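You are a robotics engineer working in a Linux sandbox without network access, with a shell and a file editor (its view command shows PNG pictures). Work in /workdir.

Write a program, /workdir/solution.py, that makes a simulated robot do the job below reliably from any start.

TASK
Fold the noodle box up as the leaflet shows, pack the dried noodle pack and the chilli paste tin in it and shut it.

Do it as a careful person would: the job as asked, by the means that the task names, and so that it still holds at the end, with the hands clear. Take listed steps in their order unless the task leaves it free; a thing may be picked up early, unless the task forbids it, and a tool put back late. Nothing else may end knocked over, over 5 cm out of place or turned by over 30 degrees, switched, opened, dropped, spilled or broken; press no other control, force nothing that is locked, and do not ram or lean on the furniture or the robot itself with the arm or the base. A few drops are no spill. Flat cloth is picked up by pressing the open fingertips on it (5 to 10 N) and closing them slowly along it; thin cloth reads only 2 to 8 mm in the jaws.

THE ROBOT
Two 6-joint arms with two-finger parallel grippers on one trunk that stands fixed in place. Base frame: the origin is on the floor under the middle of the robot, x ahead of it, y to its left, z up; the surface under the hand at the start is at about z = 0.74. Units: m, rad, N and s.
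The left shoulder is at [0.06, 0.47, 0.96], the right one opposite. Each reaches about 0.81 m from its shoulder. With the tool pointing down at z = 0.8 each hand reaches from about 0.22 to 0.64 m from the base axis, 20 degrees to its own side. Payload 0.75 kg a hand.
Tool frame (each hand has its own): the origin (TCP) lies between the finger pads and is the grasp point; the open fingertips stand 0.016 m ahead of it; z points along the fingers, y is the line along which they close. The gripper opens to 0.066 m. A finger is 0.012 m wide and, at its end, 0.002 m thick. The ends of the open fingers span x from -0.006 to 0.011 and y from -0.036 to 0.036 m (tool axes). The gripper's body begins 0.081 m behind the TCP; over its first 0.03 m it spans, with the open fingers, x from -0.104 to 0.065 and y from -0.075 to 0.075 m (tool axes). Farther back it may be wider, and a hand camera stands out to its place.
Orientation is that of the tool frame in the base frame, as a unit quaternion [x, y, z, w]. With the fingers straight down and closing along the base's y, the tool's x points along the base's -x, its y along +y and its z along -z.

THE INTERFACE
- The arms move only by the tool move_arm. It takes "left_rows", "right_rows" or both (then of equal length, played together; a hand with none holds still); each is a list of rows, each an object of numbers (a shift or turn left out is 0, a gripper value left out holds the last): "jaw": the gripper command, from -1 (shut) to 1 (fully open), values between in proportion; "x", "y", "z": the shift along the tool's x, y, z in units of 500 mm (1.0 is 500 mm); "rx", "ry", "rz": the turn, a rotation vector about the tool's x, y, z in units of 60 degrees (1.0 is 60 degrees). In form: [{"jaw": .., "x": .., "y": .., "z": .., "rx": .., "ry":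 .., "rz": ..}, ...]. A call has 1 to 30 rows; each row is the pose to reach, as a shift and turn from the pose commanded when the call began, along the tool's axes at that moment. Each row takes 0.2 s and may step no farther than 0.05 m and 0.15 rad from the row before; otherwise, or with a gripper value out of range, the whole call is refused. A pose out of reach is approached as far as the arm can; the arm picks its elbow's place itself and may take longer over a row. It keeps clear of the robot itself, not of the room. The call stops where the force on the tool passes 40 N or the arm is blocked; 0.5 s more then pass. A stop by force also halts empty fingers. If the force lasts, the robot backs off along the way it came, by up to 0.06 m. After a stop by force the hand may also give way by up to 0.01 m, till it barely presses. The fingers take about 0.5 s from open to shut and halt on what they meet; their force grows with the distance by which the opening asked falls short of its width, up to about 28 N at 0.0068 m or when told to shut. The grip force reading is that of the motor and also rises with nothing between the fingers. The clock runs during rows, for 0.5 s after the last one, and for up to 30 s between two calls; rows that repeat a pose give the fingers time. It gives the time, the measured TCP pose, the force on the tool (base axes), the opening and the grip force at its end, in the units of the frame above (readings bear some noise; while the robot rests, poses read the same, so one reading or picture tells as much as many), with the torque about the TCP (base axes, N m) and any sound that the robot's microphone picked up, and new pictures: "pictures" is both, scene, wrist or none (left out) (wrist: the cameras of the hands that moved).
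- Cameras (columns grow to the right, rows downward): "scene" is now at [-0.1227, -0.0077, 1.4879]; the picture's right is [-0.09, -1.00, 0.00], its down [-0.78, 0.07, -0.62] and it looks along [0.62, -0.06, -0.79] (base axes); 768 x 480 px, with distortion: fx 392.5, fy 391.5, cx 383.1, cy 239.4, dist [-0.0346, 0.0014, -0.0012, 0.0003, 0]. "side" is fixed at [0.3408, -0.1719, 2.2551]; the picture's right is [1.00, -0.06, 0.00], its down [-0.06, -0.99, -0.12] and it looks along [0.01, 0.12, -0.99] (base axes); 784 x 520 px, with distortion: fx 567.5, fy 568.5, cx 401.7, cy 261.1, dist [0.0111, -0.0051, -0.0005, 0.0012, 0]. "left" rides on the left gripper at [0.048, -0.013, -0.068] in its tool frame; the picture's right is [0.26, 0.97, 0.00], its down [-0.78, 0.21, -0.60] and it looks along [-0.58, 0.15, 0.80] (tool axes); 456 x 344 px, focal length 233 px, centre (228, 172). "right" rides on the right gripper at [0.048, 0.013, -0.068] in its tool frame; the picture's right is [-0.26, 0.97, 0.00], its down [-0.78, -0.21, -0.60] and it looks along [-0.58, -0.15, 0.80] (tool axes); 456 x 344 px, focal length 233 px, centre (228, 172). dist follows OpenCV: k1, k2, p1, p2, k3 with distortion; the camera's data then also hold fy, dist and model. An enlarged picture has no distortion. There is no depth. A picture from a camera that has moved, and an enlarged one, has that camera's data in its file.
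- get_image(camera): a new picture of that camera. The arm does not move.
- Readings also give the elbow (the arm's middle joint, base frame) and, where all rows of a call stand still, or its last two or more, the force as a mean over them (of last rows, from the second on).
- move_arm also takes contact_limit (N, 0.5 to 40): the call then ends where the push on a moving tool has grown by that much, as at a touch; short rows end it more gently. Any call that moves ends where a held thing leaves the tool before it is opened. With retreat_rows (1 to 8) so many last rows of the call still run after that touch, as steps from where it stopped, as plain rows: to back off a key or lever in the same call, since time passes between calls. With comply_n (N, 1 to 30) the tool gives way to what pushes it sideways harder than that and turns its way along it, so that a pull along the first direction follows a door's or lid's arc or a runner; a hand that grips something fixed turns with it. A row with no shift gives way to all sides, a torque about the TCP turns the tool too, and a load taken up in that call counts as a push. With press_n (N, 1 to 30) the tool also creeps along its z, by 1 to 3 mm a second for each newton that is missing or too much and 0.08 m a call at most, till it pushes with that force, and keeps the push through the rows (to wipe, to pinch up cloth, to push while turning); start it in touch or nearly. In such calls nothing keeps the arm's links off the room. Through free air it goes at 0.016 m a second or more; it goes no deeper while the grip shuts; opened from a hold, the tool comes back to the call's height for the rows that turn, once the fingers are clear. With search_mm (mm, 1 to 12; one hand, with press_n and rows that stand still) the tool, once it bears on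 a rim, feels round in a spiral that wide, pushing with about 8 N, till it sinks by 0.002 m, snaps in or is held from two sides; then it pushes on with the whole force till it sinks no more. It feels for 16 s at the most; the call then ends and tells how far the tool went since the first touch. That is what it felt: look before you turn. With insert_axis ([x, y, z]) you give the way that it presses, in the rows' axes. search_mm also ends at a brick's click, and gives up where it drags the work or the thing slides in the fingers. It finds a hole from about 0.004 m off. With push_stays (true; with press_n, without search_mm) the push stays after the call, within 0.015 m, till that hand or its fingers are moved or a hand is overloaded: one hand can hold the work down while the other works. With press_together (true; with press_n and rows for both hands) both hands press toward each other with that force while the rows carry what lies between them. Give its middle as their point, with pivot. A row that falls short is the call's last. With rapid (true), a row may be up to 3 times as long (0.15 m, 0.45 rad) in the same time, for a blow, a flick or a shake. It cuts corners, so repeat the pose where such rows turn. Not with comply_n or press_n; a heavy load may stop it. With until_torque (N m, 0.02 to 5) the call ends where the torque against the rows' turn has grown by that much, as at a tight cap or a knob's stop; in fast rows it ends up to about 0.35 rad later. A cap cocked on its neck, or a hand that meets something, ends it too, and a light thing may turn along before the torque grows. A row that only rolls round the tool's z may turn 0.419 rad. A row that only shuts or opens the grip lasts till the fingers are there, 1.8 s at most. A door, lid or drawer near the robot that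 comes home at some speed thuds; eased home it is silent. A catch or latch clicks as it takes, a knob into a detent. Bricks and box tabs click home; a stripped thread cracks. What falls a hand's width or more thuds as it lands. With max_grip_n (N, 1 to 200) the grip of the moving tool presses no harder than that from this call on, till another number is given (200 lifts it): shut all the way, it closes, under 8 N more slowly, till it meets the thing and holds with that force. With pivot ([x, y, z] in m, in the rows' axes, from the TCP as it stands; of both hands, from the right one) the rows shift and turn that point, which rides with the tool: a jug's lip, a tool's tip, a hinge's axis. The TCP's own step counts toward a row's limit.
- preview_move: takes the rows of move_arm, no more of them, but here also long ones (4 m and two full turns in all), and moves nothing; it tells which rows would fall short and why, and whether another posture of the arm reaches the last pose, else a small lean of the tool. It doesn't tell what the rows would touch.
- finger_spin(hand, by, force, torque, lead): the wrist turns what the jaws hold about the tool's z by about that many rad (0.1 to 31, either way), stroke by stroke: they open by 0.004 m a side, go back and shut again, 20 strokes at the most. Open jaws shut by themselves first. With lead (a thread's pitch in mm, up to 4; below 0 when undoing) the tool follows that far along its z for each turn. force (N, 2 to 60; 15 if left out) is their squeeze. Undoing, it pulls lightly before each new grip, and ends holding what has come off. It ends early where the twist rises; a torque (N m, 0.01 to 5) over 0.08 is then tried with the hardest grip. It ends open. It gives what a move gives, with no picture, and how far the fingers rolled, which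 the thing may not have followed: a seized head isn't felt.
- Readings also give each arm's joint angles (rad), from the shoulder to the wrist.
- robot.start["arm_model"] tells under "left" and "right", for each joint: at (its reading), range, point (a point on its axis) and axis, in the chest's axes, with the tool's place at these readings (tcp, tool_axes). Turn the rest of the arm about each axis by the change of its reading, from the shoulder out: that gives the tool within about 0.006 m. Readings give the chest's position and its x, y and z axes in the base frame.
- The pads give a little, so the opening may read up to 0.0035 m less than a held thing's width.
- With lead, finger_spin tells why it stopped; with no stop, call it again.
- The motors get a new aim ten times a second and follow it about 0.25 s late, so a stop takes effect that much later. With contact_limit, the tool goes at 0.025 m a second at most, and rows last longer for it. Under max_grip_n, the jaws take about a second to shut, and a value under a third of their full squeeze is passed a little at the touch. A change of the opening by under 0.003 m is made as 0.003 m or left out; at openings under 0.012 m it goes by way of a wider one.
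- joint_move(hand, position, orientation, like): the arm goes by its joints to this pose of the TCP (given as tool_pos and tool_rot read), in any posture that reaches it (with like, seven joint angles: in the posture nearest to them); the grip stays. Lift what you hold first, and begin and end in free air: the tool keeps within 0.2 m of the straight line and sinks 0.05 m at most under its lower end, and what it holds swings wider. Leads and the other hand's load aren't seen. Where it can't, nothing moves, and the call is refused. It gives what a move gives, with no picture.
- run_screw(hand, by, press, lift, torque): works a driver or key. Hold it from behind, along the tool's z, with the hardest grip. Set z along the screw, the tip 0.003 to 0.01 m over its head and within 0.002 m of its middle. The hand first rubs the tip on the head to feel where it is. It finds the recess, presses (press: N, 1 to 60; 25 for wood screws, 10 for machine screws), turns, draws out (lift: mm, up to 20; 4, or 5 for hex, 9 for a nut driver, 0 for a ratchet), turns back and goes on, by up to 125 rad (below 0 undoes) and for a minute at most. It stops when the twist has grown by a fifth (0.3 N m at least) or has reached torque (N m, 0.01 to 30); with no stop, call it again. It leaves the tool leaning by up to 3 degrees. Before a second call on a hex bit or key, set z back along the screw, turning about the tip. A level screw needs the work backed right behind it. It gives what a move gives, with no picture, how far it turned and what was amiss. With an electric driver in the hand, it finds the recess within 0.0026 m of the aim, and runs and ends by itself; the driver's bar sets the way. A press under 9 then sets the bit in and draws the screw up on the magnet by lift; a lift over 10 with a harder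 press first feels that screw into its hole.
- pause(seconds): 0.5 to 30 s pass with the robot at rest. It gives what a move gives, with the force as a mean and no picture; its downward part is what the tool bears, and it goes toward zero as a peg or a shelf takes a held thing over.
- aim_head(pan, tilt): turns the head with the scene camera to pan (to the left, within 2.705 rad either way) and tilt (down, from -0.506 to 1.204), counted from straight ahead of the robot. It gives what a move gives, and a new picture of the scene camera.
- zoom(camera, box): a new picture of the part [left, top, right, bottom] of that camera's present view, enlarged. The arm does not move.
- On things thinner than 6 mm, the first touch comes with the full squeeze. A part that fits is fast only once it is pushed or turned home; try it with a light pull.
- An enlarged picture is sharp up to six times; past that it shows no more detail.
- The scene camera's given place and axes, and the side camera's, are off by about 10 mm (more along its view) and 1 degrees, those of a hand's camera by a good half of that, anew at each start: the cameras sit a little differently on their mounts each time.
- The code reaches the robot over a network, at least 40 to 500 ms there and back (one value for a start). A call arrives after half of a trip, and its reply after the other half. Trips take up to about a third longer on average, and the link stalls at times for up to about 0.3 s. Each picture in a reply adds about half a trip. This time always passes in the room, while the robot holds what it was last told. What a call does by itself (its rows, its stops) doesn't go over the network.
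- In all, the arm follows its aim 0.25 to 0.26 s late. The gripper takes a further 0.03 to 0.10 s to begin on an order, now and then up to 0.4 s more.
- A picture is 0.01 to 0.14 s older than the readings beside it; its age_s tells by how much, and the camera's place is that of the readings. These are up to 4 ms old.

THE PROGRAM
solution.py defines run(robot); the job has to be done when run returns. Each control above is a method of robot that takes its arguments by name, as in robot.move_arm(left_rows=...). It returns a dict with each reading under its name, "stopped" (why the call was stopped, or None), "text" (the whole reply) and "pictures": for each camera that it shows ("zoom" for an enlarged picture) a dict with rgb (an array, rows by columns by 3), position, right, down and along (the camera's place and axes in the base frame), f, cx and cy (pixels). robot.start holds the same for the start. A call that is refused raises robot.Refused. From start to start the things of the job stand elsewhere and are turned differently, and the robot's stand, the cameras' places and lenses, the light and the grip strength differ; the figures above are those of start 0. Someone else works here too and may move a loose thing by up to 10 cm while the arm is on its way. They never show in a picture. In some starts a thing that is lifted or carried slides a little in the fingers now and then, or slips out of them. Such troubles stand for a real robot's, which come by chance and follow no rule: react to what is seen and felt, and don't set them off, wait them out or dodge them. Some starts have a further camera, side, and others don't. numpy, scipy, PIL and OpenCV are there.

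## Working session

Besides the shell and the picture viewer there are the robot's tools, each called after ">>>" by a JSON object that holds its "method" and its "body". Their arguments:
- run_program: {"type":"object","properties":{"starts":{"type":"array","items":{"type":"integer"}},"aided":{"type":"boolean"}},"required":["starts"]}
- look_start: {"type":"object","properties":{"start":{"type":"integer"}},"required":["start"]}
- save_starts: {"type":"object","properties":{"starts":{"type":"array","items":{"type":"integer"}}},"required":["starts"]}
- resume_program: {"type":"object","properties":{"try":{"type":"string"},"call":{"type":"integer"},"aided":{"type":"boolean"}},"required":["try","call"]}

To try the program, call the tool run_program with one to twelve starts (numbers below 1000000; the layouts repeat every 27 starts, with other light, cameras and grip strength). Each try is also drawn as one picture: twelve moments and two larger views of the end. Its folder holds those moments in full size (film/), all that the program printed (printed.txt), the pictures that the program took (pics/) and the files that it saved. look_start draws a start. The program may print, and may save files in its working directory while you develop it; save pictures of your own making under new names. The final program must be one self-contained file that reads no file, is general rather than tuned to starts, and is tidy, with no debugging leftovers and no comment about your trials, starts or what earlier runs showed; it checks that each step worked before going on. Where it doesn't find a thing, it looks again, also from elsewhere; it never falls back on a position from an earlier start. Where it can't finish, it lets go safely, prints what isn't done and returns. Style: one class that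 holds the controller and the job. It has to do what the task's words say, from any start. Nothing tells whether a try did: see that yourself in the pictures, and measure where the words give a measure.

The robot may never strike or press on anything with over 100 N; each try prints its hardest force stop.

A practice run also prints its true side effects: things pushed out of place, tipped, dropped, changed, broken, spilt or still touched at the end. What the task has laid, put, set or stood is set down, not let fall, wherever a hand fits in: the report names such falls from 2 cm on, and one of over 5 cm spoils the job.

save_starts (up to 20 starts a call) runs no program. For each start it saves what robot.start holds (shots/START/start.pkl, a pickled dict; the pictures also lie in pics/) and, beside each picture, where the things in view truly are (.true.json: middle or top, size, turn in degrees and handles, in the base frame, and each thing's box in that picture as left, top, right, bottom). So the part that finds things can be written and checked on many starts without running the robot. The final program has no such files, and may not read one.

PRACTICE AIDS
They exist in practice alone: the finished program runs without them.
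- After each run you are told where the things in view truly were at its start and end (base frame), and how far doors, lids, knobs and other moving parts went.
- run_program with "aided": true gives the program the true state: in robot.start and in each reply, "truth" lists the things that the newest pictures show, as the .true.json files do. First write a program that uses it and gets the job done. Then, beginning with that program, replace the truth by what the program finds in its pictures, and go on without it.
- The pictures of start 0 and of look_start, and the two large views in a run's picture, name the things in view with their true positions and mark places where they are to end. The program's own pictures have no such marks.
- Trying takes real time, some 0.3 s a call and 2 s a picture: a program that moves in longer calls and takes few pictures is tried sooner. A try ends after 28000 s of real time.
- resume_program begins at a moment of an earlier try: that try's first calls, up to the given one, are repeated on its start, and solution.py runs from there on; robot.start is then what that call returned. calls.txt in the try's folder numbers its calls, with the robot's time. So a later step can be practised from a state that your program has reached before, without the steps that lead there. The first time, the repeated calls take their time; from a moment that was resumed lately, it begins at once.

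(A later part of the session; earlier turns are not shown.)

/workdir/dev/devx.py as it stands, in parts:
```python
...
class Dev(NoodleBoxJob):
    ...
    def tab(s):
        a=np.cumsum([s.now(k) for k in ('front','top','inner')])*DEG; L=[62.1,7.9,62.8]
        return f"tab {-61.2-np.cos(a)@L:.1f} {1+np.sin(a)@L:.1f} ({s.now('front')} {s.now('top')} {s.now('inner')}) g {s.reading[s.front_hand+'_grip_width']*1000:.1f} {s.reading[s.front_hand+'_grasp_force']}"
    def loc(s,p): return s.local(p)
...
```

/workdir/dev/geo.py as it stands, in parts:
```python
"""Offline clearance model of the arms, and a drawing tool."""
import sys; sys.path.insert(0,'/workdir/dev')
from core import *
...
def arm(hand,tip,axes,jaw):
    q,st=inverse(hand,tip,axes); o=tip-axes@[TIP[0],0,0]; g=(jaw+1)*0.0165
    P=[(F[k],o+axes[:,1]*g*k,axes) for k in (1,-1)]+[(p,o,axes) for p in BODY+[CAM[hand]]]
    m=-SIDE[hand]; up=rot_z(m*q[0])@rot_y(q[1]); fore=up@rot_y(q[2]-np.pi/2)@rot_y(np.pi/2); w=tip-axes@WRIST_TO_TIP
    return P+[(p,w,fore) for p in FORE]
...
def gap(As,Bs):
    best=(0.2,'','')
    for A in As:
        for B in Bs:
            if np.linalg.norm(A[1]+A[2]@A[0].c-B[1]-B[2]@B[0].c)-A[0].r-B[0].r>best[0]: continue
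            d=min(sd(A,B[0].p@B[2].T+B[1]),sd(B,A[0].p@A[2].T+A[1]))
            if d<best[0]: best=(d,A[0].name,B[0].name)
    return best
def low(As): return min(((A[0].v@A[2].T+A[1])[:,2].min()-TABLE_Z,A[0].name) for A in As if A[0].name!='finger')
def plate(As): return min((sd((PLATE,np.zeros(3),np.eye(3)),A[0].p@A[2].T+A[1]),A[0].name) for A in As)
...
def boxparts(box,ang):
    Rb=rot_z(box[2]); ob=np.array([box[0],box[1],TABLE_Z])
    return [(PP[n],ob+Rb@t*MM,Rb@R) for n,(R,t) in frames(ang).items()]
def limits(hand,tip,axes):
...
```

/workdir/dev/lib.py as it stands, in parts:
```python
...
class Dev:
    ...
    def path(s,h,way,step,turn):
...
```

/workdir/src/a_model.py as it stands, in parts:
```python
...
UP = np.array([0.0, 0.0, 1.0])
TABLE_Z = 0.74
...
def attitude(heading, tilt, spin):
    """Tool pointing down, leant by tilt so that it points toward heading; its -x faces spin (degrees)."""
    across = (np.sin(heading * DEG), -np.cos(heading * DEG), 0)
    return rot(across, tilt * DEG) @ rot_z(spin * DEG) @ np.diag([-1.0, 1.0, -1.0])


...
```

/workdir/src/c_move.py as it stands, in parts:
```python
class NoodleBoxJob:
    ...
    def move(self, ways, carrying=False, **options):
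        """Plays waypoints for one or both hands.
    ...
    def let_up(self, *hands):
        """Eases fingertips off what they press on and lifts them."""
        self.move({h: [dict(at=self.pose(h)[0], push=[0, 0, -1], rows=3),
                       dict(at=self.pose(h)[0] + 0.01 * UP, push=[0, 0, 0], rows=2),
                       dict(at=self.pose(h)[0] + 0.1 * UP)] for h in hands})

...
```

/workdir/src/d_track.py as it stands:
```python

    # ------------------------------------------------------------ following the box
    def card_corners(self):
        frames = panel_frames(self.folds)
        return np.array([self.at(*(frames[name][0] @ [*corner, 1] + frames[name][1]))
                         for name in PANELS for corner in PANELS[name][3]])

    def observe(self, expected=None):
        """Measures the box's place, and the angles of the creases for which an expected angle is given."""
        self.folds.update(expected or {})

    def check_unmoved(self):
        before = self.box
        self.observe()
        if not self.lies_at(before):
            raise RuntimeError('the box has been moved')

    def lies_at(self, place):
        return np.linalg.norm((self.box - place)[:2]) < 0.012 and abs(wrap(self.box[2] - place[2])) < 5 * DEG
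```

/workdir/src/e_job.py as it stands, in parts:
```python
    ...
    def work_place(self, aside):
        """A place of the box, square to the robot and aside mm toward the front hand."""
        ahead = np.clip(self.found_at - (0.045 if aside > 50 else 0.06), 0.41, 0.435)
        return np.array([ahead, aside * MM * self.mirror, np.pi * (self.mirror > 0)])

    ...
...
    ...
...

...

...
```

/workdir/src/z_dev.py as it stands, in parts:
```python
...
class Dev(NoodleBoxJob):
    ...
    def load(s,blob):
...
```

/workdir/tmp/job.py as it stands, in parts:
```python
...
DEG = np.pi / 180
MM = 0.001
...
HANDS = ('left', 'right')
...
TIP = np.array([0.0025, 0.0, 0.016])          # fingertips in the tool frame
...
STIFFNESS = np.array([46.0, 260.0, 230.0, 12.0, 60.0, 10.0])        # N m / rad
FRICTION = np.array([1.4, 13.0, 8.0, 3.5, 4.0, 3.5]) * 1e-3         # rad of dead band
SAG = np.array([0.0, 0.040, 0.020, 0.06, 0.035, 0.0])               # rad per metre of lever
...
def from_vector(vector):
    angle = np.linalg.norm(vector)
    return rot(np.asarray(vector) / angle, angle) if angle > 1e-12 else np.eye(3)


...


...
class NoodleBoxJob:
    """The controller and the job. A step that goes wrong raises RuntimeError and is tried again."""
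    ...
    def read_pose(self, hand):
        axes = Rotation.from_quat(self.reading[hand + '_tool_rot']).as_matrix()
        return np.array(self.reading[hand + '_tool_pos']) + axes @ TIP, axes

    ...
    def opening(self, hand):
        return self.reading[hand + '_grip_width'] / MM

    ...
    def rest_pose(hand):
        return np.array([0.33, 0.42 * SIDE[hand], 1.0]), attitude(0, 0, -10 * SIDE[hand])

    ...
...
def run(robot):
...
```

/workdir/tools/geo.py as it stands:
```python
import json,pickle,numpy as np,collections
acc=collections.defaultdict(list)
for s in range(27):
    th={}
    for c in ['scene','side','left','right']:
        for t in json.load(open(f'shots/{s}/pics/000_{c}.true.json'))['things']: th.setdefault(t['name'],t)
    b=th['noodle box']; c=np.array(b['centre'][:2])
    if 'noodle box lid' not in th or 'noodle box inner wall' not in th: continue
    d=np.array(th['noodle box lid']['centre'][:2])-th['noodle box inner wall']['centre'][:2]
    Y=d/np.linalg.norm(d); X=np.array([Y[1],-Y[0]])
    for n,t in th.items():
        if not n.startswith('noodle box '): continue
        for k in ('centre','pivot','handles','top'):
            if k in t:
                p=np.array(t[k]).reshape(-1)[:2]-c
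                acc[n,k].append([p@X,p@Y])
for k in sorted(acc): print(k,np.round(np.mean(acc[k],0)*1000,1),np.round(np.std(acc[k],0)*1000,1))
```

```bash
            tip = self.at(side * (91 + aside - radius * np.sin(angle * DEG)),
                          end * (58.8 + radius * np.cos(angle * DEG)), z)
            axes = self.within_reach(hand, tip, self.tool(180 + end * side * (angle - 90)))
            return dict(at=tip, axes=axes, gap=gap, **more)

        aside, wide = 44 / np.tan(self.folds[panel('side', side)] * DEG), 44 if first < 30 else 26
        self.move({hand: [pinch(first, wide, 105, aside + 2), pinch(first, wide, aside=aside + 2, rows=4),
                          pinch(first, aside=aside, rows=4)]})
        self.move({hand: [pinch(first, rows=2)] + [pinch(a) for a in np.linspace(first, furthest, 14)[1:]]})
        self.call('pause', seconds=6)
        self.move({hand: [pinch(a) for a in np.linspace(furthest, 85, 7)[1:]] +
                   [pinch(85, 24, rows=4), pinch(85, 24, 105, rows=4)]})

    def fold_ears(self, end):
        """Folds in the two ears at the front (end -1) or at the back (+1) while the other hand holds the blank."""
        hand, holder = (self.front_hand, self.back_hand)[::-end]
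        self.bring_to(SIDES_ASIDE if end < 0 else 0)
        self.hold_down(holder, 0, -92 * end)
        for side in (1, -1):
            name = panel('front ear' if end < 0 else 'back ear', side)
            for furthest in (149, 156, 160):
                if self.folds[name] > 76:
                    break
                self.fold_ear(hand, side, end, furthest)
                self.rest(hand)
                self.observe({name: 86})
            if self.folds[name] < 68:
                raise RuntimeError('an ear does not stay folded in')
        self.let_up(holder)
        self.rest(holder)

    # ------------------------------------------------------------ the front wall
    def raise_front(self, x=-5):
        """Prises the inner wall, breaks the wall top's crease so that it will roll over, and pulls the front wall up."""
        hand = self.front_hand

        def chain(wall, top, inner, along):
            angles = np.cumsum([wall, top, inner]) * DEG
            return np.array([x, -61.2 - np.cos(angles) @ [62, 8, along], 1 + np.sin(angles) @ [62, 8, along]])

        def bend(wall, top, inner, below, lean, force, gap=OPEN):
            return self.finger(chain(wall, top, inner, 60.5 - below), self.tool(180, -10, lean), gap, (0, -1),
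                               push=(0, force, -force / 5), rows=4)

        def pinch(wall, slope, lean, force=0.0, gap=0, **more):
            return self.finger(chain(wall, slope - wall, 0, 28) + 2 * UP, self.tool(180, -10, lean), gap,
                               push=(0, 0, -force), **more)

        lifted, way_out = self.prise((x - 5, -191.7), (0, -1), self.tool(180, -10, 9), 100, 20)
        if not lifted:
            return self.move({hand: way_out})
        for way in ((7, 9, 9, 1, 2, 2.5), (8, 12, 12, 2, -4, 2.6), (7, 17, 16, 3, -8, 2.8), (6, 30, 16, 4, -10, 2.2),
                    (5, 45, 16, 7, -10, 1.6, 55), (3, 60, 15, 11, -10, 1.5, 40), (2, 75, 14, 15, -10, 1.5, 24)):
            self.move({hand: [bend(*way)]})
        self.move({hand: [bend(0, 65, 10, 30, -10, 1, 24), pinch(0, 84, -4, 1, rows=4), dict(rows=2)]})
        self.call('pause', seconds=6)
        self.move({hand: [pinch(a, np.interp(a, (0, 50), (86, 112)), np.interp(a, (0, 50), (-4, -18)), rows=2)
                          for a in np.linspace(10, 80, 8)]})
        self.call('pause', seconds=8)
        self.move({hand: [pinch(65, 104, -12, rows=3), pinch(48, 95, -4, rows=3), pinch(48, 95, -4, gap=30, rows=4),
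                          self.finger((x, -105, 135), self.tool(180, -10, 0), 30)]})

    def roll_front(self):
        """Sweeps the inner wall over with one finger while the other stands the front wall up; squeezes till it clicks."""
        hand = self.front_hand

        def jaws(outer, inner, **more):
            span = np.subtract(inner, outer)
            return self.finger((0, *outer), self.tool(180, -10, np.arctan2(span[1], span[0]) / DEG),
                               np.linalg.norm(span), (0, -1), **more)

        def rolled(top, inner, lean, force):
            angles = np.array([top, top + inner]) * DEG
            point = np.array([np.sin(angles) @ [8, 50] - 59.2, 63 + np.cos(angles) @ [8, 50]])
            return jaws((-61, point[1] - (point[0] + 61) * np.tan(lean * DEG)), point, push=(0, 0, -force), rows=4)

        self.move({hand: [jaws((-186, 110), (-136, 141)), jaws((-188, 45), (-138, 76)), dict(rows=2)]})
        for y in (-110, -75, -61):
            self.move({hand: [jaws((y, 45), (y + 50, 76), rows=5)]})
        self.move({hand: [rolled(*way) for way in ((78, 14, 24, 1), (92, 18, 18, 1.5), (101, 30, 12, 2), (102, 45, 5, 2),
                                                  (101, 57, 0, 1.5))]})
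        self.clicks = 0
        for way in ((92, 73, 5, 0), (82, 88, 9, 0)):
            self.move({hand: [rolled(*way)]})
        for gap, z, lean in ((13, 15, 9), (13, 13, 5), (10, 12, 3), (10, 10, 1), (7, 9, 1), (10, 8, 1), (13, 7, 1), (16, 6, 1)):
            if self.clicks < 2:
                self.move({hand: [self.finger((0, -57.5, z), self.tool(180, -10, lean), gap, push=(0, 0, -1), rows=4),
                                  dict(rows=2)]})
        self.move({hand: [self.finger((0, -57, 12), self.tool(180, -10, 1), 30, rows=4), dict(rows=2),
                          self.finger((0, -57, 130), self.tool(180, -10, 1), 30)]})

    def fold_front(self):
        """Stands the front wall up and rolls it over the ears until its tabs sit in the floor."""
        self.bring_to(0)
        self.hold_down(self.back_hand, 0, 45, 30, 13, 45)
        for _ in range(6):
            if self.folds['front'] > 80 and self.folds['inner'] > 75:
                break
            if self.folds['front'] < 20:
                self.raise_front()
                expected = {'front': 43, 'top': 40, 'inner': 10}
            else:
                self.roll_front()
                expected = {'front': 89, 'top': 90, 'inner': 90}
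            self.rest(self.front_hand)
            self.observe(expected)
        if self.folds['front'] < 80:
            raise RuntimeError('the front wall does not lock')
        self.let_up(self.back_hand)
        self.rest(self.back_hand)

    # ------------------------------------------------------------ the lid
    def tongue_grip(self, wall, slope, gap=0.0, back=0.0, **more):
        """A waypoint for the back hand's outer finger behind the tongue."""
        angles = np.array([wall, slope]) * DEG
        point = (0, 61.2 + np.cos(angles) @ [181, 9] + back, 3 + np.sin(angles) @ [181, 9])
        return self.finger(point, self.tool(180, 0, slope - 90), gap, (0, 1), **more)

    def get_under(self, outside, under):
        """Tips the tray by its front wall, so that the back hand can slip a finger under the lid's end."""
        front, hand = self.front_hand, self.back_hand
        self.move({hand: [dict(outside, at=outside['at'] + 0.08 * UP), outside]})
        self.move({front: [self.wall_grip(10, rows=10), dict(rows=2)]})
        self.move({hand: [dict(under, rows=6), dict(rows=2)]})
        self.move({front: [self.wall_grip(rows=6), self.wall_grip(force=8, rows=3)]})

    def fold_tongue(self):
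        """Pinches the tongue, turns it past square and presses it further over with the back of the finger."""
        hand = self.back_hand
        self.get_under(self.tongue_grip(0, 45, 50, 40), self.tongue_grip(0, 45, 50))
        self.move({hand: [self.tongue_grip(0, 45, rows=6), dict(rows=2)]})
        self.move({hand: [self.tongue_grip(0, a, rows=2) for a in np.linspace(54, 120, 9)]})
        self.call('pause', seconds=7)
        self.move({hand: [self.tongue_grip(0, a, rows=2) for a in (105, 90, 75)] +
                   [self.tongue_grip(0, 75, 20, 8, rows=3), dict(rows=2), self.tongue_grip(30, 75, 20, 35)]})

    def raise_back(self, x=52):
        """Gets a finger under the lid beside the tongue, stands the back wall up and lets it spring back open."""
        hand = self.back_hand

        def under(angle, radius, **more):
            point = (x, 61.2 + radius * np.cos(angle * DEG), 6 + (radius - 5) * np.sin(angle * DEG))
            return self.finger(point, self.tool(180, 0, np.interp(angle, (10, 70), (-45, -25))), 50, (0, 1), **more)

        self.get_under(under(0, 215), under(0, 168))
        self.move({hand: [under(a, 166, rows=2) for a in np.linspace(5, 95, 9)]})
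        self.call('pause', seconds=6)
        self.move({hand: [under(a, 166, rows=2) for a in (80, 65, 50, 42)] + [under(46, 230)]})

    def raise_lid(self):
        """Bends the tongue and raises the back wall with the lid, while the front hand holds the tray."""
        self.bring_to(0)
        self.take_wall()
        self.move({self.front_hand: [self.wall_grip(gap=26, rows=2), self.wall_grip(rows=4)]})
        for step, expected, least in ((self.fold_tongue, {'tongue': 67}, 50), (self.raise_back, {'back': 43}, 25)):
            name, = expected
            for _ in range(3):
                if self.folds[name] > least:
                    break
                step()
                self.rest(self.back_hand)
                self.observe(expected)
            if self.folds[name] <= least:
                raise RuntimeError(f'the crease of the {name} takes no set')
        self.move({self.front_hand: [self.wall_grip(rows=3), self.wall_grip(gap=26, rows=3)]})
        self.leave_wall()
        self.rest(self.front_hand)

    def on_lid(self, wall, lid, radius, **more):
        """A waypoint for the back hand's fingertips on the outside of the lid."""
        angles = np.array([wall, wall + lid, wall + lid - 90]) * DEG
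        point = (0, 61.2 + np.cos(angles) @ [64.2, radius, 2.5], 1 + np.sin(angles) @ [64.2, radius, 2.5])
        return self.finger(point, self.tool(180, 0, -50), 10, (0, 1), **more)

    def guide(self, y, z, force=0.0, **more):
        """A waypoint at which one finger backs the front wall and the other stands over the slot's outer rim."""
        axes, gap = self.frame() @ rot_z(8.5 * DEG) @ self.frame().T @ self.tool(270, 24, 16), 30
        corner = axes @ [5.5, np.sign(axes[2, 1]) * gap / 2, 0] * MM
        return dict(at=self.at(0, y, z) - corner, axes=axes, gap=gap, push=self.frame() @ [0, force, 0], **more)

    def shut(self):
        """One hand brings the lid down, the other steers the tongue into its slot and then presses the lid home."""
        self.bring_to(PACKING_ASIDE)
        front, back, wall, lid = self.front_hand, self.back_hand, self.folds['back'], self.folds['lid']

        def press(y, z, force=0.0, **more):
            return self.finger((12, y, z), self.tool(180, 0, 75), 0, push=(0, 0, -force), **more)

        self.move({front: [self.guide(-100, 130)], back: [self.on_lid(wall - 13, lid, 185)]})
        self.check_unmoved()
        self.move({front: [self.guide(-80, 58), self.guide(-63, 58, rows=4)], back: [self.on_lid(wall - 13, lid, 105)]})
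        self.move({back: [self.on_lid(a, lid, np.interp(lid, (0, 70), (100, 78)), rows=2) for a in np.linspace(wall, 88, 4)]})
        self.move({back: [self.on_lid(90, a, np.interp(a, (0, 70), (95, 78)), rows=4) for a in np.linspace(lid, 71, 6)[1:]]})
        self.folds.update(back=90, lid=70)
        self.observe()
        self.move({front: [self.guide(-80, 58, rows=2), self.guide(-80, 73, rows=2), self.guide(-70, 73, rows=2),
                           self.guide(-58, 68, 0.8, rows=5), dict(rows=2)], back: [self.on_lid(90, 71, 78, rows=4)]})
        self.move({back: [self.on_lid(90, a, 78, rows=3) for a in (75, 79, 83, 87)]})
        self.move({front: [self.guide(-90, 68, rows=4), self.guide(-130, 110), press(-130, 110)]})
        self.folds.update(tongue=84)
        self.observe({'lid': 86})
        if self.folds['lid'] > 82:
            self.move({front: [press(-38, 95), press(-38, 78, rows=3), press(-38, 70, 8, rows=5), dict(rows=3)]})
        away = self.pose(back)[0] - 0.04 * self.pose(back)[1][:, 2]
        self.move({back: [dict(at=away, rows=4), self.on_lid(45, 0, 230)]})
        self.move({front: [press(-130, 110)] if self.folds['lid'] <= 82 else
                   [press(-38, 74, rows=3), press(-42, 90, rows=3), press(-130, 110)]})
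        self.rest(*HANDS)
        self.call('pause', seconds=8)
        self.observe({'back': 90, 'lid': 89})
        if self.folds['lid'] < 86:
            raise RuntimeError('the lid does not stay shut')

    # ------------------------------------------------------------ the goods
    def find_item(self, item):
        """Looks for an item on the table and in the box, then with the head turned; returns its (x, y, turn)."""
        z = TABLE_Z + (item.size[2] - item.patch[2] / 2) * MM
        for pan in (None, 0.6, -0.6):
            view = self.look_round() if pan is None else self.head_view(
                self.call('aim_head', pan=pan, tilt=0.85)['pictures']['scene'])
            found = spot_item(view, item, z, (0.15, 0.7, -0.7, 0.7), self.white)
            if found:
                break
        if pan is not None:
            self.scene = self.head_view(self.call('aim_head', pan=0.0, tilt=0.95)['pictures']['scene'])
        if not found:
            raise RuntimeError(f'the {item.name} is nowhere to be seen')
        return found[0] * [1, 1, item is PACK]

    def spot_close(self, hand, item, place):
        """Where the hand's camera sees the item near this place, or None."""
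        area = (place[0] - 0.13, place[0] + 0.13, place[1] - 0.13, place[1] + 0.13)
        found = spot_item(self.hand_view(hand), item, TABLE_Z + (item.size[2] - 1) * MM, area, self.white)
        return found and found[0] * [1, 1, item is PACK]

    def choose_grip(self, hand, item, place, goals, rim=0.0):
        """The least awkward grip that serves at the item's place and at one of the goals (x, y, turn) behind a rim.

        Returns the hand's attitudes there and the goal, or None."""
        def best(places, grip, lowest):
            options = []
            for x, y, turn in places:
                tip, axes = np.array([x, y, TABLE_Z + GRIP_HEIGHT * MM]), rot_z(turn) @ grip
                cost = max(self.strain(hand, tip + lift * UP, axes) for lift in (0, 0.1))
                clear = (HAND_BODY @ axes[2]).min() / MM + GRIP_HEIGHT > lowest
                options.append((cost if clear else np.inf, axes, (x, y, turn)))
            return min(options, key=lambda option: option[0])

        grips = []
        for lean in range(0, 41, 4):
            for spin in (0, 180):
                take = best([place + [0, 0, turn * DEG] for turn in item.turns], attitude(0, lean, spin), 10)
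                put = best(goals, attitude(0, lean, spin), rim + 6)
                grips.append((take[0] + put[0] + 0.03 * lean, take[1], put[1], put[2]))
        cost, *grip = min(grips, key=lambda option: option[0])
        return grip if np.isfinite(cost) else None

    def pick_up(self, hand, item, place, goals, rim):
        """Homes in on the item with the hand's camera and grips it; returns the attitude and place to set it down."""
        for looks in range(5):
            grip = self.choose_grip(hand, item, place, goals, rim)
            if not grip:
                raise RuntimeError(f'the {item.name} is out of reach')
            tip, axes = np.array([*place[:2], TABLE_Z + GRIP_HEIGHT * MM]), grip[0]
            high = tip + 0.19 * UP
            self.move({hand: [dict(at=high, axes=self.within_reach(hand, high, axes))] * (looks == 0) +
                       [dict(at=tip - 0.075 * axes[:, 2], axes=axes, gap=OPEN), dict(rows=3)]})
            aimed, place = place, self.spot_close(hand, item, place)
            if place is None:
                raise RuntimeError(f'the {item.name} has been moved')
            turn = wrap(2 * (place[2] - aimed[2])) / 2
            if np.linalg.norm((place - aimed)[:2]) < 0.008 and abs(turn) < 8 * DEG:
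                break
        tip, axes = np.array([*place[:2], tip[2]]), rot_z(turn) @ axes
        extra = np.zeros(3)
        for height in (0.03, 0.024):
            self.move({hand: [dict(at=tip + extra - height * axes[:, 2], axes=axes, rows=3), dict(rows=2)]})
            extra += 0.7 * (tip - height * axes[:, 2] - self.pose(hand)[0])
        seen = self.spot_close(hand, item, place)
        if seen is None or np.linalg.norm((seen - place)[:2]) > 0.012:
            raise RuntimeError(f'the {item.name} has been moved')
        self.move({hand: [dict(at=tip + extra, rows=4), dict(rows=2)]})
        self.move({hand: [dict(gap=0, rows=6)]}, max_grip_n=15)
        if abs(self.opening(hand) - item.size[1]) > 5:
            raise RuntimeError(f'the fingers missed the {item.name}')
        return grip[1:]

    def carry(self, item, place, goals, rim=0.0):
        """Carries an item to one of the goals, low over the table or over the rim of the box, and sets it down."""
        hand = HANDS[int(place[1] < self.box[1])]
        axes, goal = self.pick_up(hand, item, place, goals, rim)
        down = np.array([*goal[:2], TABLE_Z + (GRIP_HEIGHT + 2 * (rim > 0)) * MM])
        over, height = down + (rim + 35) * MM * UP, rim + 40
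        across = []
        if rim and hand == self.back_hand:
            height = (self.card_corners()[:, 2].max() - TABLE_Z) / MM + 40
            across = [dict(at=self.at(0, 170, height), axes=axes), dict(at=self.at(0, 50, 150))]
        try:
            self.move({hand: [dict(self.rise(hand, 25), rows=3), self.rise(hand, height)] + across +
                       [dict(at=over, axes=axes), dict(rows=2)]}, carrying=True)
            if abs(self.opening(hand) - item.size[1]) > 5:
                raise RuntimeError(f'the {item.name} has slipped')
            extra = (over - self.pose(hand)[0]) * [0.7, 0.7, 0]
            self.move({hand: [dict(at=down + extra + 0.018 * UP, rows=5), dict(at=down + extra, push=[0, 0, -2], rows=5),
                              dict(rows=2)]}, carrying=True)
        except RuntimeError:
            if self.opening(hand) > item.size[1] - 5:
                self.set_down(hand)
            raise
        self.move({hand: [dict(gap=item.size[1] + 9, rows=3), dict(at=down + 0.02 * UP, push=[0, 0, 0], rows=3),
                          dict(at=over)] + across[::-1]}, max_grip_n=200)
        self.rest(hand)

    def set_down(self, hand):
        """Lowers what a hand still holds onto whatever is below it."""
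        tip = self.pose(hand)[0]
        self.move({hand: [dict(at=[tip[0], tip[1], TABLE_Z + GRIP_HEIGHT * MM])]}, contact_limit=6)

    def in_the_way(self, item, place):
        """Whether an item at this place would meet the sliding blank, or the hand that works on the lid's end."""
        hull = cv2.convexHull(np.array(OUTLINE, np.float32))
        boxes = self.track_to(self.work_place(SIDES_ASIDE), (0, 100))[::3]
        boxes += [self.work_place(aside) for aside in range(-70, SIDES_ASIDE + 30, 20)]
        along = (item.size[0] - item.size[1]) / 2 * MM * rot_z(place[2])[:, 0]
        points = [np.array([*place[:2], TABLE_Z]) + s * along for s in (-1, 0, 1)]
        return any(cv2.pointPolygonTest(hull, tuple(((point - self.at(0, 0, 0, box)) @ self.frame(box) / MM)[:2]), True)
                   > -0.7 * item.size[1] - 12 for box in boxes for point in points)

    def places_in_box(self, item):
        return [(*self.at(*item.place)[:2], self.box[2] + heading * DEG) for heading in item.headings]

    def put_aside(self, item, place):
        """Moves an item to free table beside the box."""
        spots = [(x, y * np.sign(place[1] - self.box[1]), 0) for y in (0.44, 0.48, 0.52) for x in (0.42, 0.46)]
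        x, y, _ = next((spot for spot in spots if not self.in_the_way(item, spot)), spots[-1])
        self.carry(item, place, [(x, y, turn * DEG) for turn in item.turns])

    def clear_work_place(self):
        """Moves the goods aside where they lie on the blank or in the way of the work."""
        self.observe()
        for item in (PACK, TIN):
            place = self.find_item(item)
            if self.in_the_way(item, place):
                self.put_aside(item, place)
                if self.in_the_way(item, self.find_item(item)):
                    raise RuntimeError(f'the {item.name} is still in the way')
        self.observe()

    def is_packed(self, item):
        """Whether the head's camera sees the item lying flat on the box's floor."""
        middle = self.at(0, 0, 2 + item.size[2] - item.patch[2] / 2)
        area = (middle[0] - 0.13, middle[0] + 0.13, middle[1] - 0.13, middle[1] + 0.13)
        found = spot_item(self.look_at(middle, 0.13), item, middle[2], area, self.white)
        if not found:
            return False
        x, y, _ = self.local(np.array([*found[0][:2], TABLE_Z]))
        turn = (found[0][2] - self.box[2]) * (item is PACK)
        half = np.abs(rot_z(turn)[:2, :2]) @ item.size[:2] / 2
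        return abs(x) + half[0] < 89 + 8 and -52 - 8 < y - half[1] and y + half[1] < 60 + 4

    def pack(self):
        """Lays the noodles along the back of the box and the tin in front of them."""
        self.bring_to(PACKING_ASIDE)
        for item in (PACK, TIN):
            if self.is_packed(item):
                continue
            place = self.find_item(item)
            if not self.choose_grip(HANDS[int(place[1] < self.box[1])], item, place, self.places_in_box(item), RIM):
                self.put_aside(item, place)
                place = self.find_item(item)
            self.check_unmoved()
            self.carry(item, place, self.places_in_box(item), RIM)
            self.observe()
            if not self.is_packed(item):
                raise RuntimeError(f'the {item.name} does not lie in the box')

    # ------------------------------------------------------------ the job
    def stages(self):
        return [('finding the blank', self.calibrate),
                ('clearing the work place', self.clear_work_place),
                ('lifting the sides off the table', self.prise_sides),
                ('standing the sides up', self.raise_sides),
                ('folding in the front ears', lambda: self.fold_ears(-1)),
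                ('folding in the back ears', lambda: self.fold_ears(1)),
                ('rolling the front wall over', self.fold_front),
                ('raising the back wall and the lid', self.raise_lid),
                ('packing the noodles and the tin', self.pack),
                ('shutting the lid', self.shut)]

    def recover(self):
        """Takes the hands away after a step has gone wrong, and looks how things stand."""
        for _ in range(3):
            try:
                self.withdraw()
                if self.found_at:
                    self.observe(dict(self.folds))
                return
            except RuntimeError as trouble:
                print('While drawing back:', trouble)

    def run(self):
        stages = self.stages()
        for index, (name, stage) in enumerate(stages):
            for _ in range(4):
                try:
                    stage()
                    break
                except RuntimeError as trouble:
                    print(f'While {name}: {trouble}')
                    self.recover()
            else:
                print('Not done:', ', '.join(name for name, _ in stages[index:]))
                return
        print('The box is folded, packed and shut.')


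def run(robot):
    NoodleBoxJob(robot).run()
E
python3 - <<'E'
import re
p='/workdir/src/a_model.py'; s=open(p).read()
s=s.replace("CARD = 2 * MM\n","""CARD = 2 * MM
RIM = 65.0                                    # height of the folded walls
SIDES_ASIDE, PACKING_ASIDE = 90, 25           # how far toward the front hand the box lies for these steps


def panel(kind, side):
    return kind + ('+' if side > 0 else '-')
""")
open(p,'w').write(s)
p='/workdir/src/c_move.py'; s=open(p).read()
s=s.replace("self.table_front = self.box[0] - 0.135","self.found_at = self.box[0]").replace("self.table_front","self.found_at")
open(p,'w').write(s)
p='/workdir/src/d_track.py'; s=open(p).read()
s=s.replace("for name, panel in PANELS.items() for corner in panel[3]","for name in PANELS for corner in PANELS[name][3]")
open(p,'w').write(s)
E
cat > src/z_dev.py <<'E'


# ================================================================ development only
import pickle, sys, copy, base64, time
np.set_printoptions(precision=4,suppress=True,linewidth=170)
NAMES={'side-':'left side','side+':'right side','front ear-':'left front ear','front ear+':'right front ear','back ear-':'left back ear','back ear+':'right back ear','front':'front wall','top':'wall top','inner':'inner wall','back':'back wall','lid':'lid','tongue':'lid tongue'}
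SHORT={'side-':'S-','side+':'S+','front ear-':'F-','front ear+':'F+','back ear-':'B-','back ear+':'B+','front':'FW','top':'WT','inner':'IW','back':'BW','lid':'LID','tongue':'TG'}
class Dev(NoodleBoxJob):
    use_truth=True; first=0; last=99
    def __init__(s,robot):
        s.truth={}; s.n=0; s.T=np.zeros(3); s.records=[]; s.zooms=0; s.old={}; s.logf=open('log.txt','a')
        for t in robot.start.get('truth') or []: s.truth[t['name']]=t
        super().__init__(robot)
    def log(s,*a,loud=False):
        print(*a,file=s.logf,flush=True)
        if loud: print(*a)
    def call(s,control,**a):
        r=super().call(control,**a); s.n+=1; s.zooms+=control=='zoom'
        for t in r.get('truth') or []: s.truth[t['name']]=t
        for l in r.get('text','').split('\n'):
            if l and control in('move_arm','joint_move','pause') and not l.startswith(('clock','left_','right_','chest','head pan','stops so','left joints allow','right joints allow')) and 'times; it has' not in l: s.log('   TXT',s.n,l[:200])
        return r
    def true_box(s):
        t=s.truth; b=t['noodle box']; c=np.array(b['centre'][:2]); yaw=b['yaw']*DEG
        if 'noodle box left side' in t and 'noodle box right side' in t:
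            d=np.array(t['noodle box right side']['pivot'])-t['noodle box left side']['pivot']; y2=np.arctan2(d[1],d[0])
            if abs(wrap(y2-yaw))<0.8*DEG: yaw+=np.clip(wrap(y2-yaw),-.5*DEG,.5*DEG)
        return np.array([*c,yaw])
    def mapped(s,t): return np.array([*(rot_z(s.T[2])[:2,:2]@t[:2]+s.T[:2]),t[2]+s.T[2]])
    def now(s,n):
        if s.mirror<0: n=n.translate(str.maketrans('+-','-+'))
        return s.truth.get('noodle box '+NAMES[n],{}).get('now',0)
    def angles(s):
        o=[]
        for k,v in SHORT.items():
            a=s.now(k)
            if abs(a-s.old.get(k,0))>1.2: o.append(f"{v}={a:.{int(abs(a)<5)}f}"); s.old[k]=a
        return ' '.join(o)
    def calibrate(s):
        super().calibrate()
        s.log(f'cal misfit {s.misfit:.2f} mirror {s.mirror}',loud=True)
        if s.truth:
            t=s.true_box(); a=wrap(s.box[2]-t[2]); s.T=np.array([*(s.box[:2]-rot_z(a)[:2,:2]@t[:2]),a]); s.log('box vs truth',((s.box-t)[:2]*1000).round(1),round(a/DEG,2),loud=True)
    def move(s,ways,**o):
        try: super().move(ways,**o)
        finally:
            f=sys._getframe(1); t=f"[{s.n}] {f.f_code.co_name}:{f.f_lineno}"
            for h in ways:
                p=s.local(s.pose(h)[0]); e=p-s.local(s.aim[h][0])
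                t+=f" {h[0]} {p[0]:.0f} {p[1]:.0f} {p[2]:.1f} e {e[0]:.0f} {e[1]:.0f} {e[2]:.0f} g{s.opening(h):.0f}"
            if s.truth and s.found_at:
                b=s.mapped(s.true_box()); d=s.local(np.array([*b[:2],TABLE_Z])); tl=s.truth['noodle box']['tilt']
                t+=f" |box {d[0]:.0f} {d[1]:.0f} {wrap(b[2]-s.box[2])/DEG:.1f}"+(f" tilt {tl}" if tl else '')+' '+s.angles()
            s.log(t,'F',*[f"{np.linalg.norm(s.reading[h+'_contact_force']):.0f}" for h in HANDS])
    def look_at(s,points,margin):
        s.last_view=super().look_at(points,margin); return s.last_view
    def observe(s,expected=None):
        before=s.box.copy(); prior=dict(s.folds); f=sys._getframe(1); t0=time.process_time()
        if s.use_truth:
            s.folds.update(expected or {}); s.look_at(s.card_corners(),0.04)
        else: super().observe(expected)
        t=f"[{s.n}] OBS {f.f_code.co_name}:{f.f_lineno} {time.process_time()-t0:.1f}s"
        if s.truth:
            b=s.mapped(s.true_box()); A={k:s.now(k) for k in NAMES}; v=copy.copy(s.last_view); v.image=None
            s.records.append(dict(zoom=s.zooms,n=s.n,view=v.__dict__,before=before,prior=prior,expected=expected,box=b,folds=A,mirror=s.mirror,white=s.white,tag=f.f_code.co_name,tilt=s.truth['noodle box']['tilt']))
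            pickle.dump(s.records,open('records.pkl','wb'))
            if s.use_truth:
                s.box=b; s.folds.update({k:A[k] for k in expected or {}})
            d=s.local(np.array([*b[:2],TABLE_Z])); t+=f" err {d[0]:.1f} {d[1]:.1f} {wrap(b[2]-s.box[2])/DEG:.1f} "+' '.join(f"{SHORT[k]}={s.folds[k]:.0f}({A[k]:.0f})" for k in expected or {})
        else: t+=' '+' '.join(f"{SHORT[k]}={s.folds[k]:.0f}" for k in expected or {})
        s.log(t,f"moved {np.linalg.norm((s.box-before)[:2])*1000:.0f}",getattr(s,'quality',''))
    def item_error(s,item,p):
        if p is None or item.name not in s.truth: return p
        t=s.truth[item.name]; q=s.mapped(np.array([*t['centre'][:2],t['yaw']*DEG]))
        return f"at {p.round(3)} err {((p-q)[:2]*1000).round(1)} {wrap(2*(p[2]-q[2]))/2/DEG*(item is PACK):.1f} z {t['centre'][2]} tilt {t['tilt']}"
    def find_item(s,item):
        p=super().find_item(item); s.log(f'[{s.n}] find',item.name,s.item_error(item,p)); return p
    def spot_close(s,hand,item,place):
        p=super().spot_close(hand,item,place); s.log(f'[{s.n}] close',item.name,s.item_error(item,p)); return p
    def is_packed(s,item):
        p=super().is_packed(item); t=s.truth.get(item.name)
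        s.log(f'[{s.n}] packed',item.name,p,t and (s.local(np.array([*s.mapped(np.array([*t['centre'][:2],0]))[:2],t['centre'][2]])).round(0),t['yaw'],t['tilt'])); return p
    def stages(s):
        def wrapped(i,name,f):
            def g():
                s.log(f'[{s.n}] STAGE {i} {name}'); s.save(i); f()
                if s.truth and i in(3,5,6,7,9): print(f'[{s.n}]',i,' '.join(f"{SHORT[k]}={s.now(k):.0f}" for k in {3:['side+','side-'],5:['side+','side-','front ear+','front ear-','back ear+','back ear-'],6:['front','top','inner'],7:['back','lid','tongue'],9:list(SHORT)}[i]))
            return g
        return [(n,wrapped(i,n,f)) for i,(n,f) in enumerate(super().stages()) if s.first<=i<=s.last]
    def save(s,name):
        if s.scene is None: return
        d={k:v for k,v in s.__dict__.items() if k not in ('robot','reading','logf','records','last_view','zooms','first','last','use_truth')}
        v=copy.copy(s.scene); v.image=np.zeros(v.image.shape[:2]+(0,)); d['scene']=v
        pickle.dump(d,open(f'state_{name}_{s.n}.pkl','wb'))
    def load(s,blob):
        d=pickle.loads(base64.b64decode(blob)); d['old']={}; s.__dict__.update(d)
def run(robot):
    s=Dev(robot)
    if BLOB: s.load(BLOB)
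    s.__dict__.update(OPTIONS); s.run()
E
cat > tools/mk.sh <<'E'
#!/bin/bash
# mk.sh final | mk.sh 'dict(options)' [state.pkl] [extra.py]
cd /workdir; cat src/a_model.py src/b_view.py src/c_move.py src/d_track.py src/e_job.py > tmp/job.py; cp tmp/job.py solution.py
if [ "$1" != final ]; then
  cat src/z_dev.py >> solution.py; echo "OPTIONS=$1" >> solution.py
  if [ -n "$2" ]; then echo "BLOB='$(base64 -w0 $2)'" >> solution.py; else echo "BLOB=None" >> solution.py; fi
  if [ -n "$3" ]; then cat $3 >> solution.py; fi
fi
python3 -m py_compile solution.py
E
tools/mk.sh 'dict()'; wc -l tmp/job.py; python3 -m pyflakes tmp/job.py 2>&1 | head
```

```text
1298 tmp/job.py
python3.13: No module named pyflakes
```

```bash
cd /workdir && cat > tools/dry.py <<'E'
"""dry.py layout... : plays tmp/job.py on an ideal robot and reports reach and clearance."""
import traceback,sys,pickle,json,glob,importlib.util; sys.path.insert(0,'/workdir/dev')
from geo import *
sp=importlib.util.spec_from_file_location('sol','/workdir/tmp/job.py'); M=importlib.util.module_from_spec(sp); sp.loader.exec_module(M)
FAST='-f' in sys.argv
class Fake:
    class Refused(Exception): pass
    def __init__(s):
        s.P={h:M.NoodleBoxJob.rest_pose(h) for h in HANDS}; s.jaw={h:1 for h in HANDS}; s.n=0; s.width={}; s.start=s.rep(); s.last=''; s.rows=0
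    def rep(s):
        r={'stopped':None,'text':'heard: click' if s.n%2 else '','clock':0}
        for h,(t,R) in s.P.items():
            r[h+'_tool_pos']=t-R@TIP; r[h+'_tool_rot']=Rotation.from_matrix(R).as_quat(); r[h+'_contact_force']=np.zeros(3); r[h+'_grip_width']=max((s.jaw[h]+1)*0.033,s.width.get(h,0)); r[h+'_grasp_force']=0
        return r
    def check(s,moving):
        o={}
        for h in moving:
            l=limits(h,*s.P[h])
            if l: o[h]=(0,' '.join(l))
        if FAST: return o
        A={h:arm(h,*s.P[h],s.jaw[h]) for h in HANDS}; g=gap(A['left'],A['right'])
        if g[0]<0.012: o['arms']=(g[0],f'{g[0]*1000:.0f} {g[1]}/{g[2]}')
        J=s.job; F=J.folds if J.mirror>0 else {k.translate(str.maketrans('+-','-+')):v for k,v in J.folds.items()}
        Bx=[b for b in boxparts(J.box,F)]
        tag=[f.name for f in traceback.extract_stack() if f.filename.endswith('job.py')]
        for h in moving:
            p=plate(A[h]); w=low(A[h])
            if p[0]<0.010: o[h+' plate']=(p[0],f'{p[0]*1000:.0f} {p[1]}')
            if w[0]<0.005: o[h+' table']=(w[0],f'{w[0]*1000:.0f} {w[1]}')
            g=gap(A[h] if 'rest' in tag or s.P[h][0][2]>0.815 else A[h][2:],Bx)
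            if g[0]<0.006: o[h+' box']=(g[0],f'{g[0]*1000:.0f} {g[1]}/{g[2]}')
        return o
    def move_arm(s,left_rows=None,right_rows=None,**k):
        s.n+=1; S=dict(s.P); R={'left':left_rows,'right':right_rows}; W={}
        for i in range(len(left_rows or right_rows)):
            s.rows+=1
            for h,rows in R.items():
                if rows:
                    r=rows[i]; t,A=S[h]; B=A@from_vector(np.array([r['rx'],r['ry'],r['rz']])*60*DEG)
                    s.P[h]=(t-A@TIP+A@[r['x'],r['y'],r['z']]*0.5+B@TIP,B); s.jaw[h]=r['jaw']
            for a,b in s.check([h for h in R if R[h]]).items():
                if a not in W or b[0]<=W[a][0]: W[a]=b
        t='; '.join(f'{a}: {b[1]}' for a,b in W.items())
        if t and t!=s.last: print('!!',s.n,[f'{f.name}:{f.lineno}' for f in traceback.extract_stack() if f.filename.endswith('job.py') and f.name not in('move','play','call','run','<lambda>')][-2:],t)
        s.last=t
        return s.rep()
    def joint_move(s,hand,position,orientation,like=None):
        s.n+=1; R=Rotation.from_quat(orientation).as_matrix(); s.P[hand]=(np.array(position)+R@TIP,R); return s.rep()
    def pause(s,**k): s.n+=1; s.rows+=k['seconds']*5; return s.rep()
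M.SAG[:]=0; M.FRICTION[:]=0; M.STIFFNESS[:]=1e9; M.LIFT_LEAD=-1e-6
class Dry(M.NoodleBoxJob):
    def calibrate(s):
        b=s.T['noodle box']; s.box=np.array([*b['centre'][:2],b['yaw']*DEG]); s.mirror=1 if np.cos(s.box[2])<0 else -1; s.front_hand,s.back_hand=HANDS[::s.mirror]; s.found_at=s.box[0]
        s.items={i.name:np.array([*s.T[i.name]['centre'][:2],s.T[i.name]['yaw']*DEG*(i is M.PACK)]) for i in (M.PACK,M.TIN)}; s.packed=set()
    def observe(s,e=None): s.folds.update(e or {})
    def find_item(s,i): return s.items[i.name]
    def spot_close(s,h,i,p): s.robot.width[h]=i.size[1]*MM; return p
    def is_packed(s,i): return i.name in s.packed
    def pick_up(s,h,i,p,g,rim):
        a,goal=super().pick_up(h,i,p,g,rim); s.items[i.name]=np.array(goal)
        print('   carry',i.name,h,'rim',rim,'lean %.0f'%(np.arccos(-a[2,2])/DEG),np.round(goal,2))
        if rim: s.packed.add(i.name)
        return a,goal
    def rest(s,*h): super().rest(*h); s.robot.width={}
    def fold_side(s,side,f): super().fold_side(side,f); s.folds[M.panel('side',side)]=87
    def roll_front(s): s.folds.update(front=89,top=90,inner=90); super().roll_front()
for n in [a for a in sys.argv[1:] if a[0]!='-']:
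    print('== layout',n); R=Fake(); J=R.job=Dry(R); J.T={}
    for f in glob.glob(f'/workdir/shots/{n}/pics/*.true.json'):
        for t in json.load(open(f))['things']: J.T[t['name']]=t
    J.run(); print('calls',R.n,'time',R.rows*0.2+R.n*0.7)
E
time python3 tools/dry.py 6 0
```

```text
== layout 6
!! 11 ['prise_sides:823', 'prise:795'] left plate: 5 rail
!! 15 ['prise_sides:823', 'prise:795'] left plate: 5 rail
!! 19 ['prise_sides:824'] left plate: 8 rail
!! 44 ['raise_sides:867', 'fold_side:844'] left plate: 6 rail
!! 56 ['fold_ears:904', 'fold_ear:889'] arms: 12 d405/d405
!! 108 ['fold_front:980', 'raise_front:937'] arms: 2 rail/d405
!! 110 ['fold_front:980', 'raise_front:940'] arms: 9 rail/d405
   carry dried noodle pack left rim 65.0 lean 16 [ 0.41 -0.    6.28]
   carry chilli paste tin right rim 65.0 lean 20 [0.39 0.05 7.85]
!! 173 ['shut:1072'] right box: -4 finger/tongue
!! 175 ['shut:1076'] right box: -1 finger/lid
!! 176 ['shut:1078'] right box: -5 finger/lid
!! 178 ['shut:1083'] left box: -2 finger/lid; arms: 11 finger/finger
!! 179 ['shut:1085'] right box: 6 finger/lid
!! 180 ['shut:1086'] left box: 1 finger/lid
The box is folded, packed and shut.
calls 182 time 629.6
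== layout 0
!! 12 ['prise_sides:823', 'prise:795'] right plate: 5 rail
!! 16 ['prise_sides:823', 'prise:795'] right plate: 5 rail
!! 20 ['prise_sides:824'] right plate: 8 rail
!! 45 ['raise_sides:867', 'fold_side:844'] right plate: 6 rail
!! 57 ['fold_ears:904', 'fold_ear:889'] arms: 12 d405/d405
!! 109 ['fold_front:980', 'raise_front:937'] arms: 2 d405/rail
!! 111 ['fold_front:980', 'raise_front:940'] arms: 9 d405/rail
   carry dried noodle pack left rim 65.0 lean 12 [0.41 0.   0.  ]
   carry chilli paste tin right rim 65.0 lean 4 [ 0.39 -0.05  4.71]
!! 175 ['shut:1072'] left box: -4 finger/tongue
!! 177 ['shut:1076'] left box: -1 finger/lid
!! 178 ['shut:1078'] left box: -5 finger/lid
!! 180 ['shut:1083'] right box: -2 finger/lid; arms: 11 finger/finger
!! 181 ['shut:1085'] left box: 6 finger/lid
!! 182 ['shut:1086'] right box: 1 finger/lid
The box is folded, packed and shut.
calls 184 time 633.6
real	0m14.933s
user	0m14.762s
sys	0m0.152s
```

```bash
cd /workdir && sed -i 's/ahead = np.clip(self.found_at - (0.045 if aside > 50 else 0.06), 0.41, 0.435)/ahead = np.clip(self.found_at - 0.045, 0.415, 0.435) - 0.005 * (aside < SIDES_ASIDE)/' src/e_job.py && tools/mk.sh 'dict()' && python3 tools/dry.py -f 21 25 14 22 2 8 | grep -v "^The box"
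```

```text
== layout 21
   carry chilli paste tin right rim 0.0 lean 0 [ 0.42 -0.44  0.  ]
!! 15 ['prise_sides:816', 'hold_down:765'] right: stretch 0.593
!! 16 ['prise_sides:816', 'hold_down:767'] right: stretch 0.594 q2 1.26
!! 42 ['prise_sides:829', 'let_up:455'] right: stretch 0.593
!! 117 ['fold_front:980', 'raise_front:937'] left: stretch 0.594
   carry dried noodle pack left rim 65.0 lean 20 [ 0.43 -0.    6.28]
   carry chilli paste tin right rim 65.0 lean 20 [0.4  0.05 7.85]
calls 193 time 653.5
== layout 25
While packing the noodles and the tin: the dried noodle pack is out of reach
While packing the noodles and the tin: the dried noodle pack is out of reach
While packing the noodles and the tin: the dried noodle pack is out of reach
While packing the noodles and the tin: the dried noodle pack is out of reach
Not done: packing the noodles and the tin, shutting the lid
calls 151 time 520.9000000000001
== layout 14
   carry chilli paste tin right rim 0.0 lean 0 [ 0.42 -0.44  0.  ]
   carry dried noodle pack left rim 65.0 lean 16 [ 0.41 -0.    6.28]
   carry chilli paste tin right rim 65.0 lean 20 [0.39 0.05 7.85]
calls 193 time 660.5
== layout 22
   carry dried noodle pack left rim 0.0 lean 0 [0.42 0.48 0.  ]
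   carry chilli paste tin right rim 0.0 lean 0 [ 0.42 -0.44  0.  ]
   carry dried noodle pack left rim 65.0 lean 12 [0.41 0.   0.  ]
   carry chilli paste tin right rim 65.0 lean 0 [ 0.39 -0.05  4.71]
calls 202 time 681.8
== layout 2
   carry chilli paste tin right rim 0.0 lean 8 [ 0.42 -0.44  1.31]
   carry dried noodle pack left rim 65.0 lean 12 [0.41 0.   0.  ]
   carry chilli paste tin right rim 65.0 lean 0 [ 0.39 -0.05  4.71]
calls 192 time 657.4
== layout 8
   carry chilli paste tin right rim 0.0 lean 4 [ 0.42 -0.44  3.14]
   carry dried noodle pack left rim 65.0 lean 16 [ 0.41 -0.    6.28]
   carry chilli paste tin right rim 65.0 lean 20 [0.39 0.05 7.85]
calls 192 time 645.8
```

```bash
cd /workdir && python3 - <<'E'
p='/workdir/src/e_job.py'; s=open(p).read()
s=s.replace("np.clip(self.found_at - 0.045, 0.415, 0.435)","np.clip(self.found_at - 0.045, 0.415, 0.425)")
s=s.replace('''        """Moves an item to free table beside the box."""
''','''        """Moves an item to free table beside the box; one too near the robot's stand is only drawn out from there."""
''')
s=s.replace('''        self.carry(item, place, [(x, y, turn * DEG) for turn in item.turns])
''','''        hand, goals = self.hand_for(place), [(x, y, turn * DEG) for turn in item.turns]
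        if place[0] > 0.3 or self.choose_grip(hand, item, place, goals):
            return self.carry(item, place, goals)
        top = np.array([*place[:2], TABLE_Z + item.size[2] * MM])
        self.move({hand: [dict(at=top + [0.04, 0, 0.1], axes=attitude(180, 30, 0), gap=12), dict(at=top + 0.01 * UP),
                          dict(at=top, push=[0, 0, -5], rows=4), dict(at=top + [0.12, 0, 0], push=[2, 0, -5], rows=14)]})
        self.let_up(hand)
        self.rest(hand)
''')
s=s.replace("hand = HANDS[int(place[1] < self.box[1])]","hand = self.hand_for(place)")
s=s.replace('''            if not self.choose_grip(HANDS[int(place[1] < self.box[1])], item, place, self.places_in_box(item), RIM):
                self.put_aside(item, place)
                place = self.find_item(item)
''','''            for _ in range(2):
                if not self.choose_grip(self.hand_for(place), item, place, self.places_in_box(item), RIM):
                    self.put_aside(item, place)
                    place = self.find_item(item)
''')
s=s.replace('''    def choose_grip(self''','''    def hand_for(self, place):
        return 'left' if place[1] > self.box[1] else 'right'

    def choose_grip(self''')
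open(p,'w').write(s)
p='/workdir/src/a_model.py'; s=open(p).read()
s=s.replace("SIDES_ASIDE, PACKING_ASIDE = 90, 25 ","SIDES_ASIDE, PACKING_ASIDE = 80, 25 ")
open(p,'w').write(s)
E
tools/mk.sh 'dict()' && python3 tools/dry.py 21 25 | grep -v "^The box"
```

```text
== layout 21
   carry chilli paste tin right rim 0.0 lean 0 [ 0.42 -0.44  0.  ]
!! 65 ['fold_ears:904', 'fold_ear:889'] arms: 12 d405/d405
!! 117 ['fold_front:980', 'raise_front:937'] arms: 2 rail/d405
!! 119 ['fold_front:980', 'raise_front:940'] arms: 9 rail/d405
   carry dried noodle pack left rim 65.0 lean 20 [ 0.42 -0.    6.28]
   carry chilli paste tin right rim 65.0 lean 20 [0.4  0.05 7.85]
!! 184 ['shut:1072'] right box: -4 finger/tongue
!! 186 ['shut:1076'] right box: -1 finger/lid
!! 187 ['shut:1078'] right box: -5 finger/lid
!! 189 ['shut:1083'] left box: -2 finger/lid; arms: 11 finger/finger
!! 190 ['shut:1085'] right box: 6 finger/lid
!! 191 ['shut:1086'] left box: 1 finger/lid
calls 193 time 652.7
== layout 25
!! 11 ['prise_sides:823', 'prise:795'] left plate: 10 rail
!! 15 ['prise_sides:823', 'prise:795'] left plate: 10 rail
!! 19 ['prise_sides:824'] left plate: 9 rail
!! 56 ['fold_ears:904', 'fold_ear:889'] arms: 12 d405/d405
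!! 108 ['fold_front:980', 'raise_front:937'] arms: 2 rail/d405
!! 110 ['fold_front:980', 'raise_front:940'] arms: 9 rail/d405
While packing the noodles and the tin: the dried noodle pack is out of reach
While packing the noodles and the tin: the dried noodle pack is out of reach
While packing the noodles and the tin: the dried noodle pack is out of reach
While packing the noodles and the tin: the dried noodle pack is out of reach
Not done: packing the noodles and the tin, shutting the lid
calls 175 time 603.7
```

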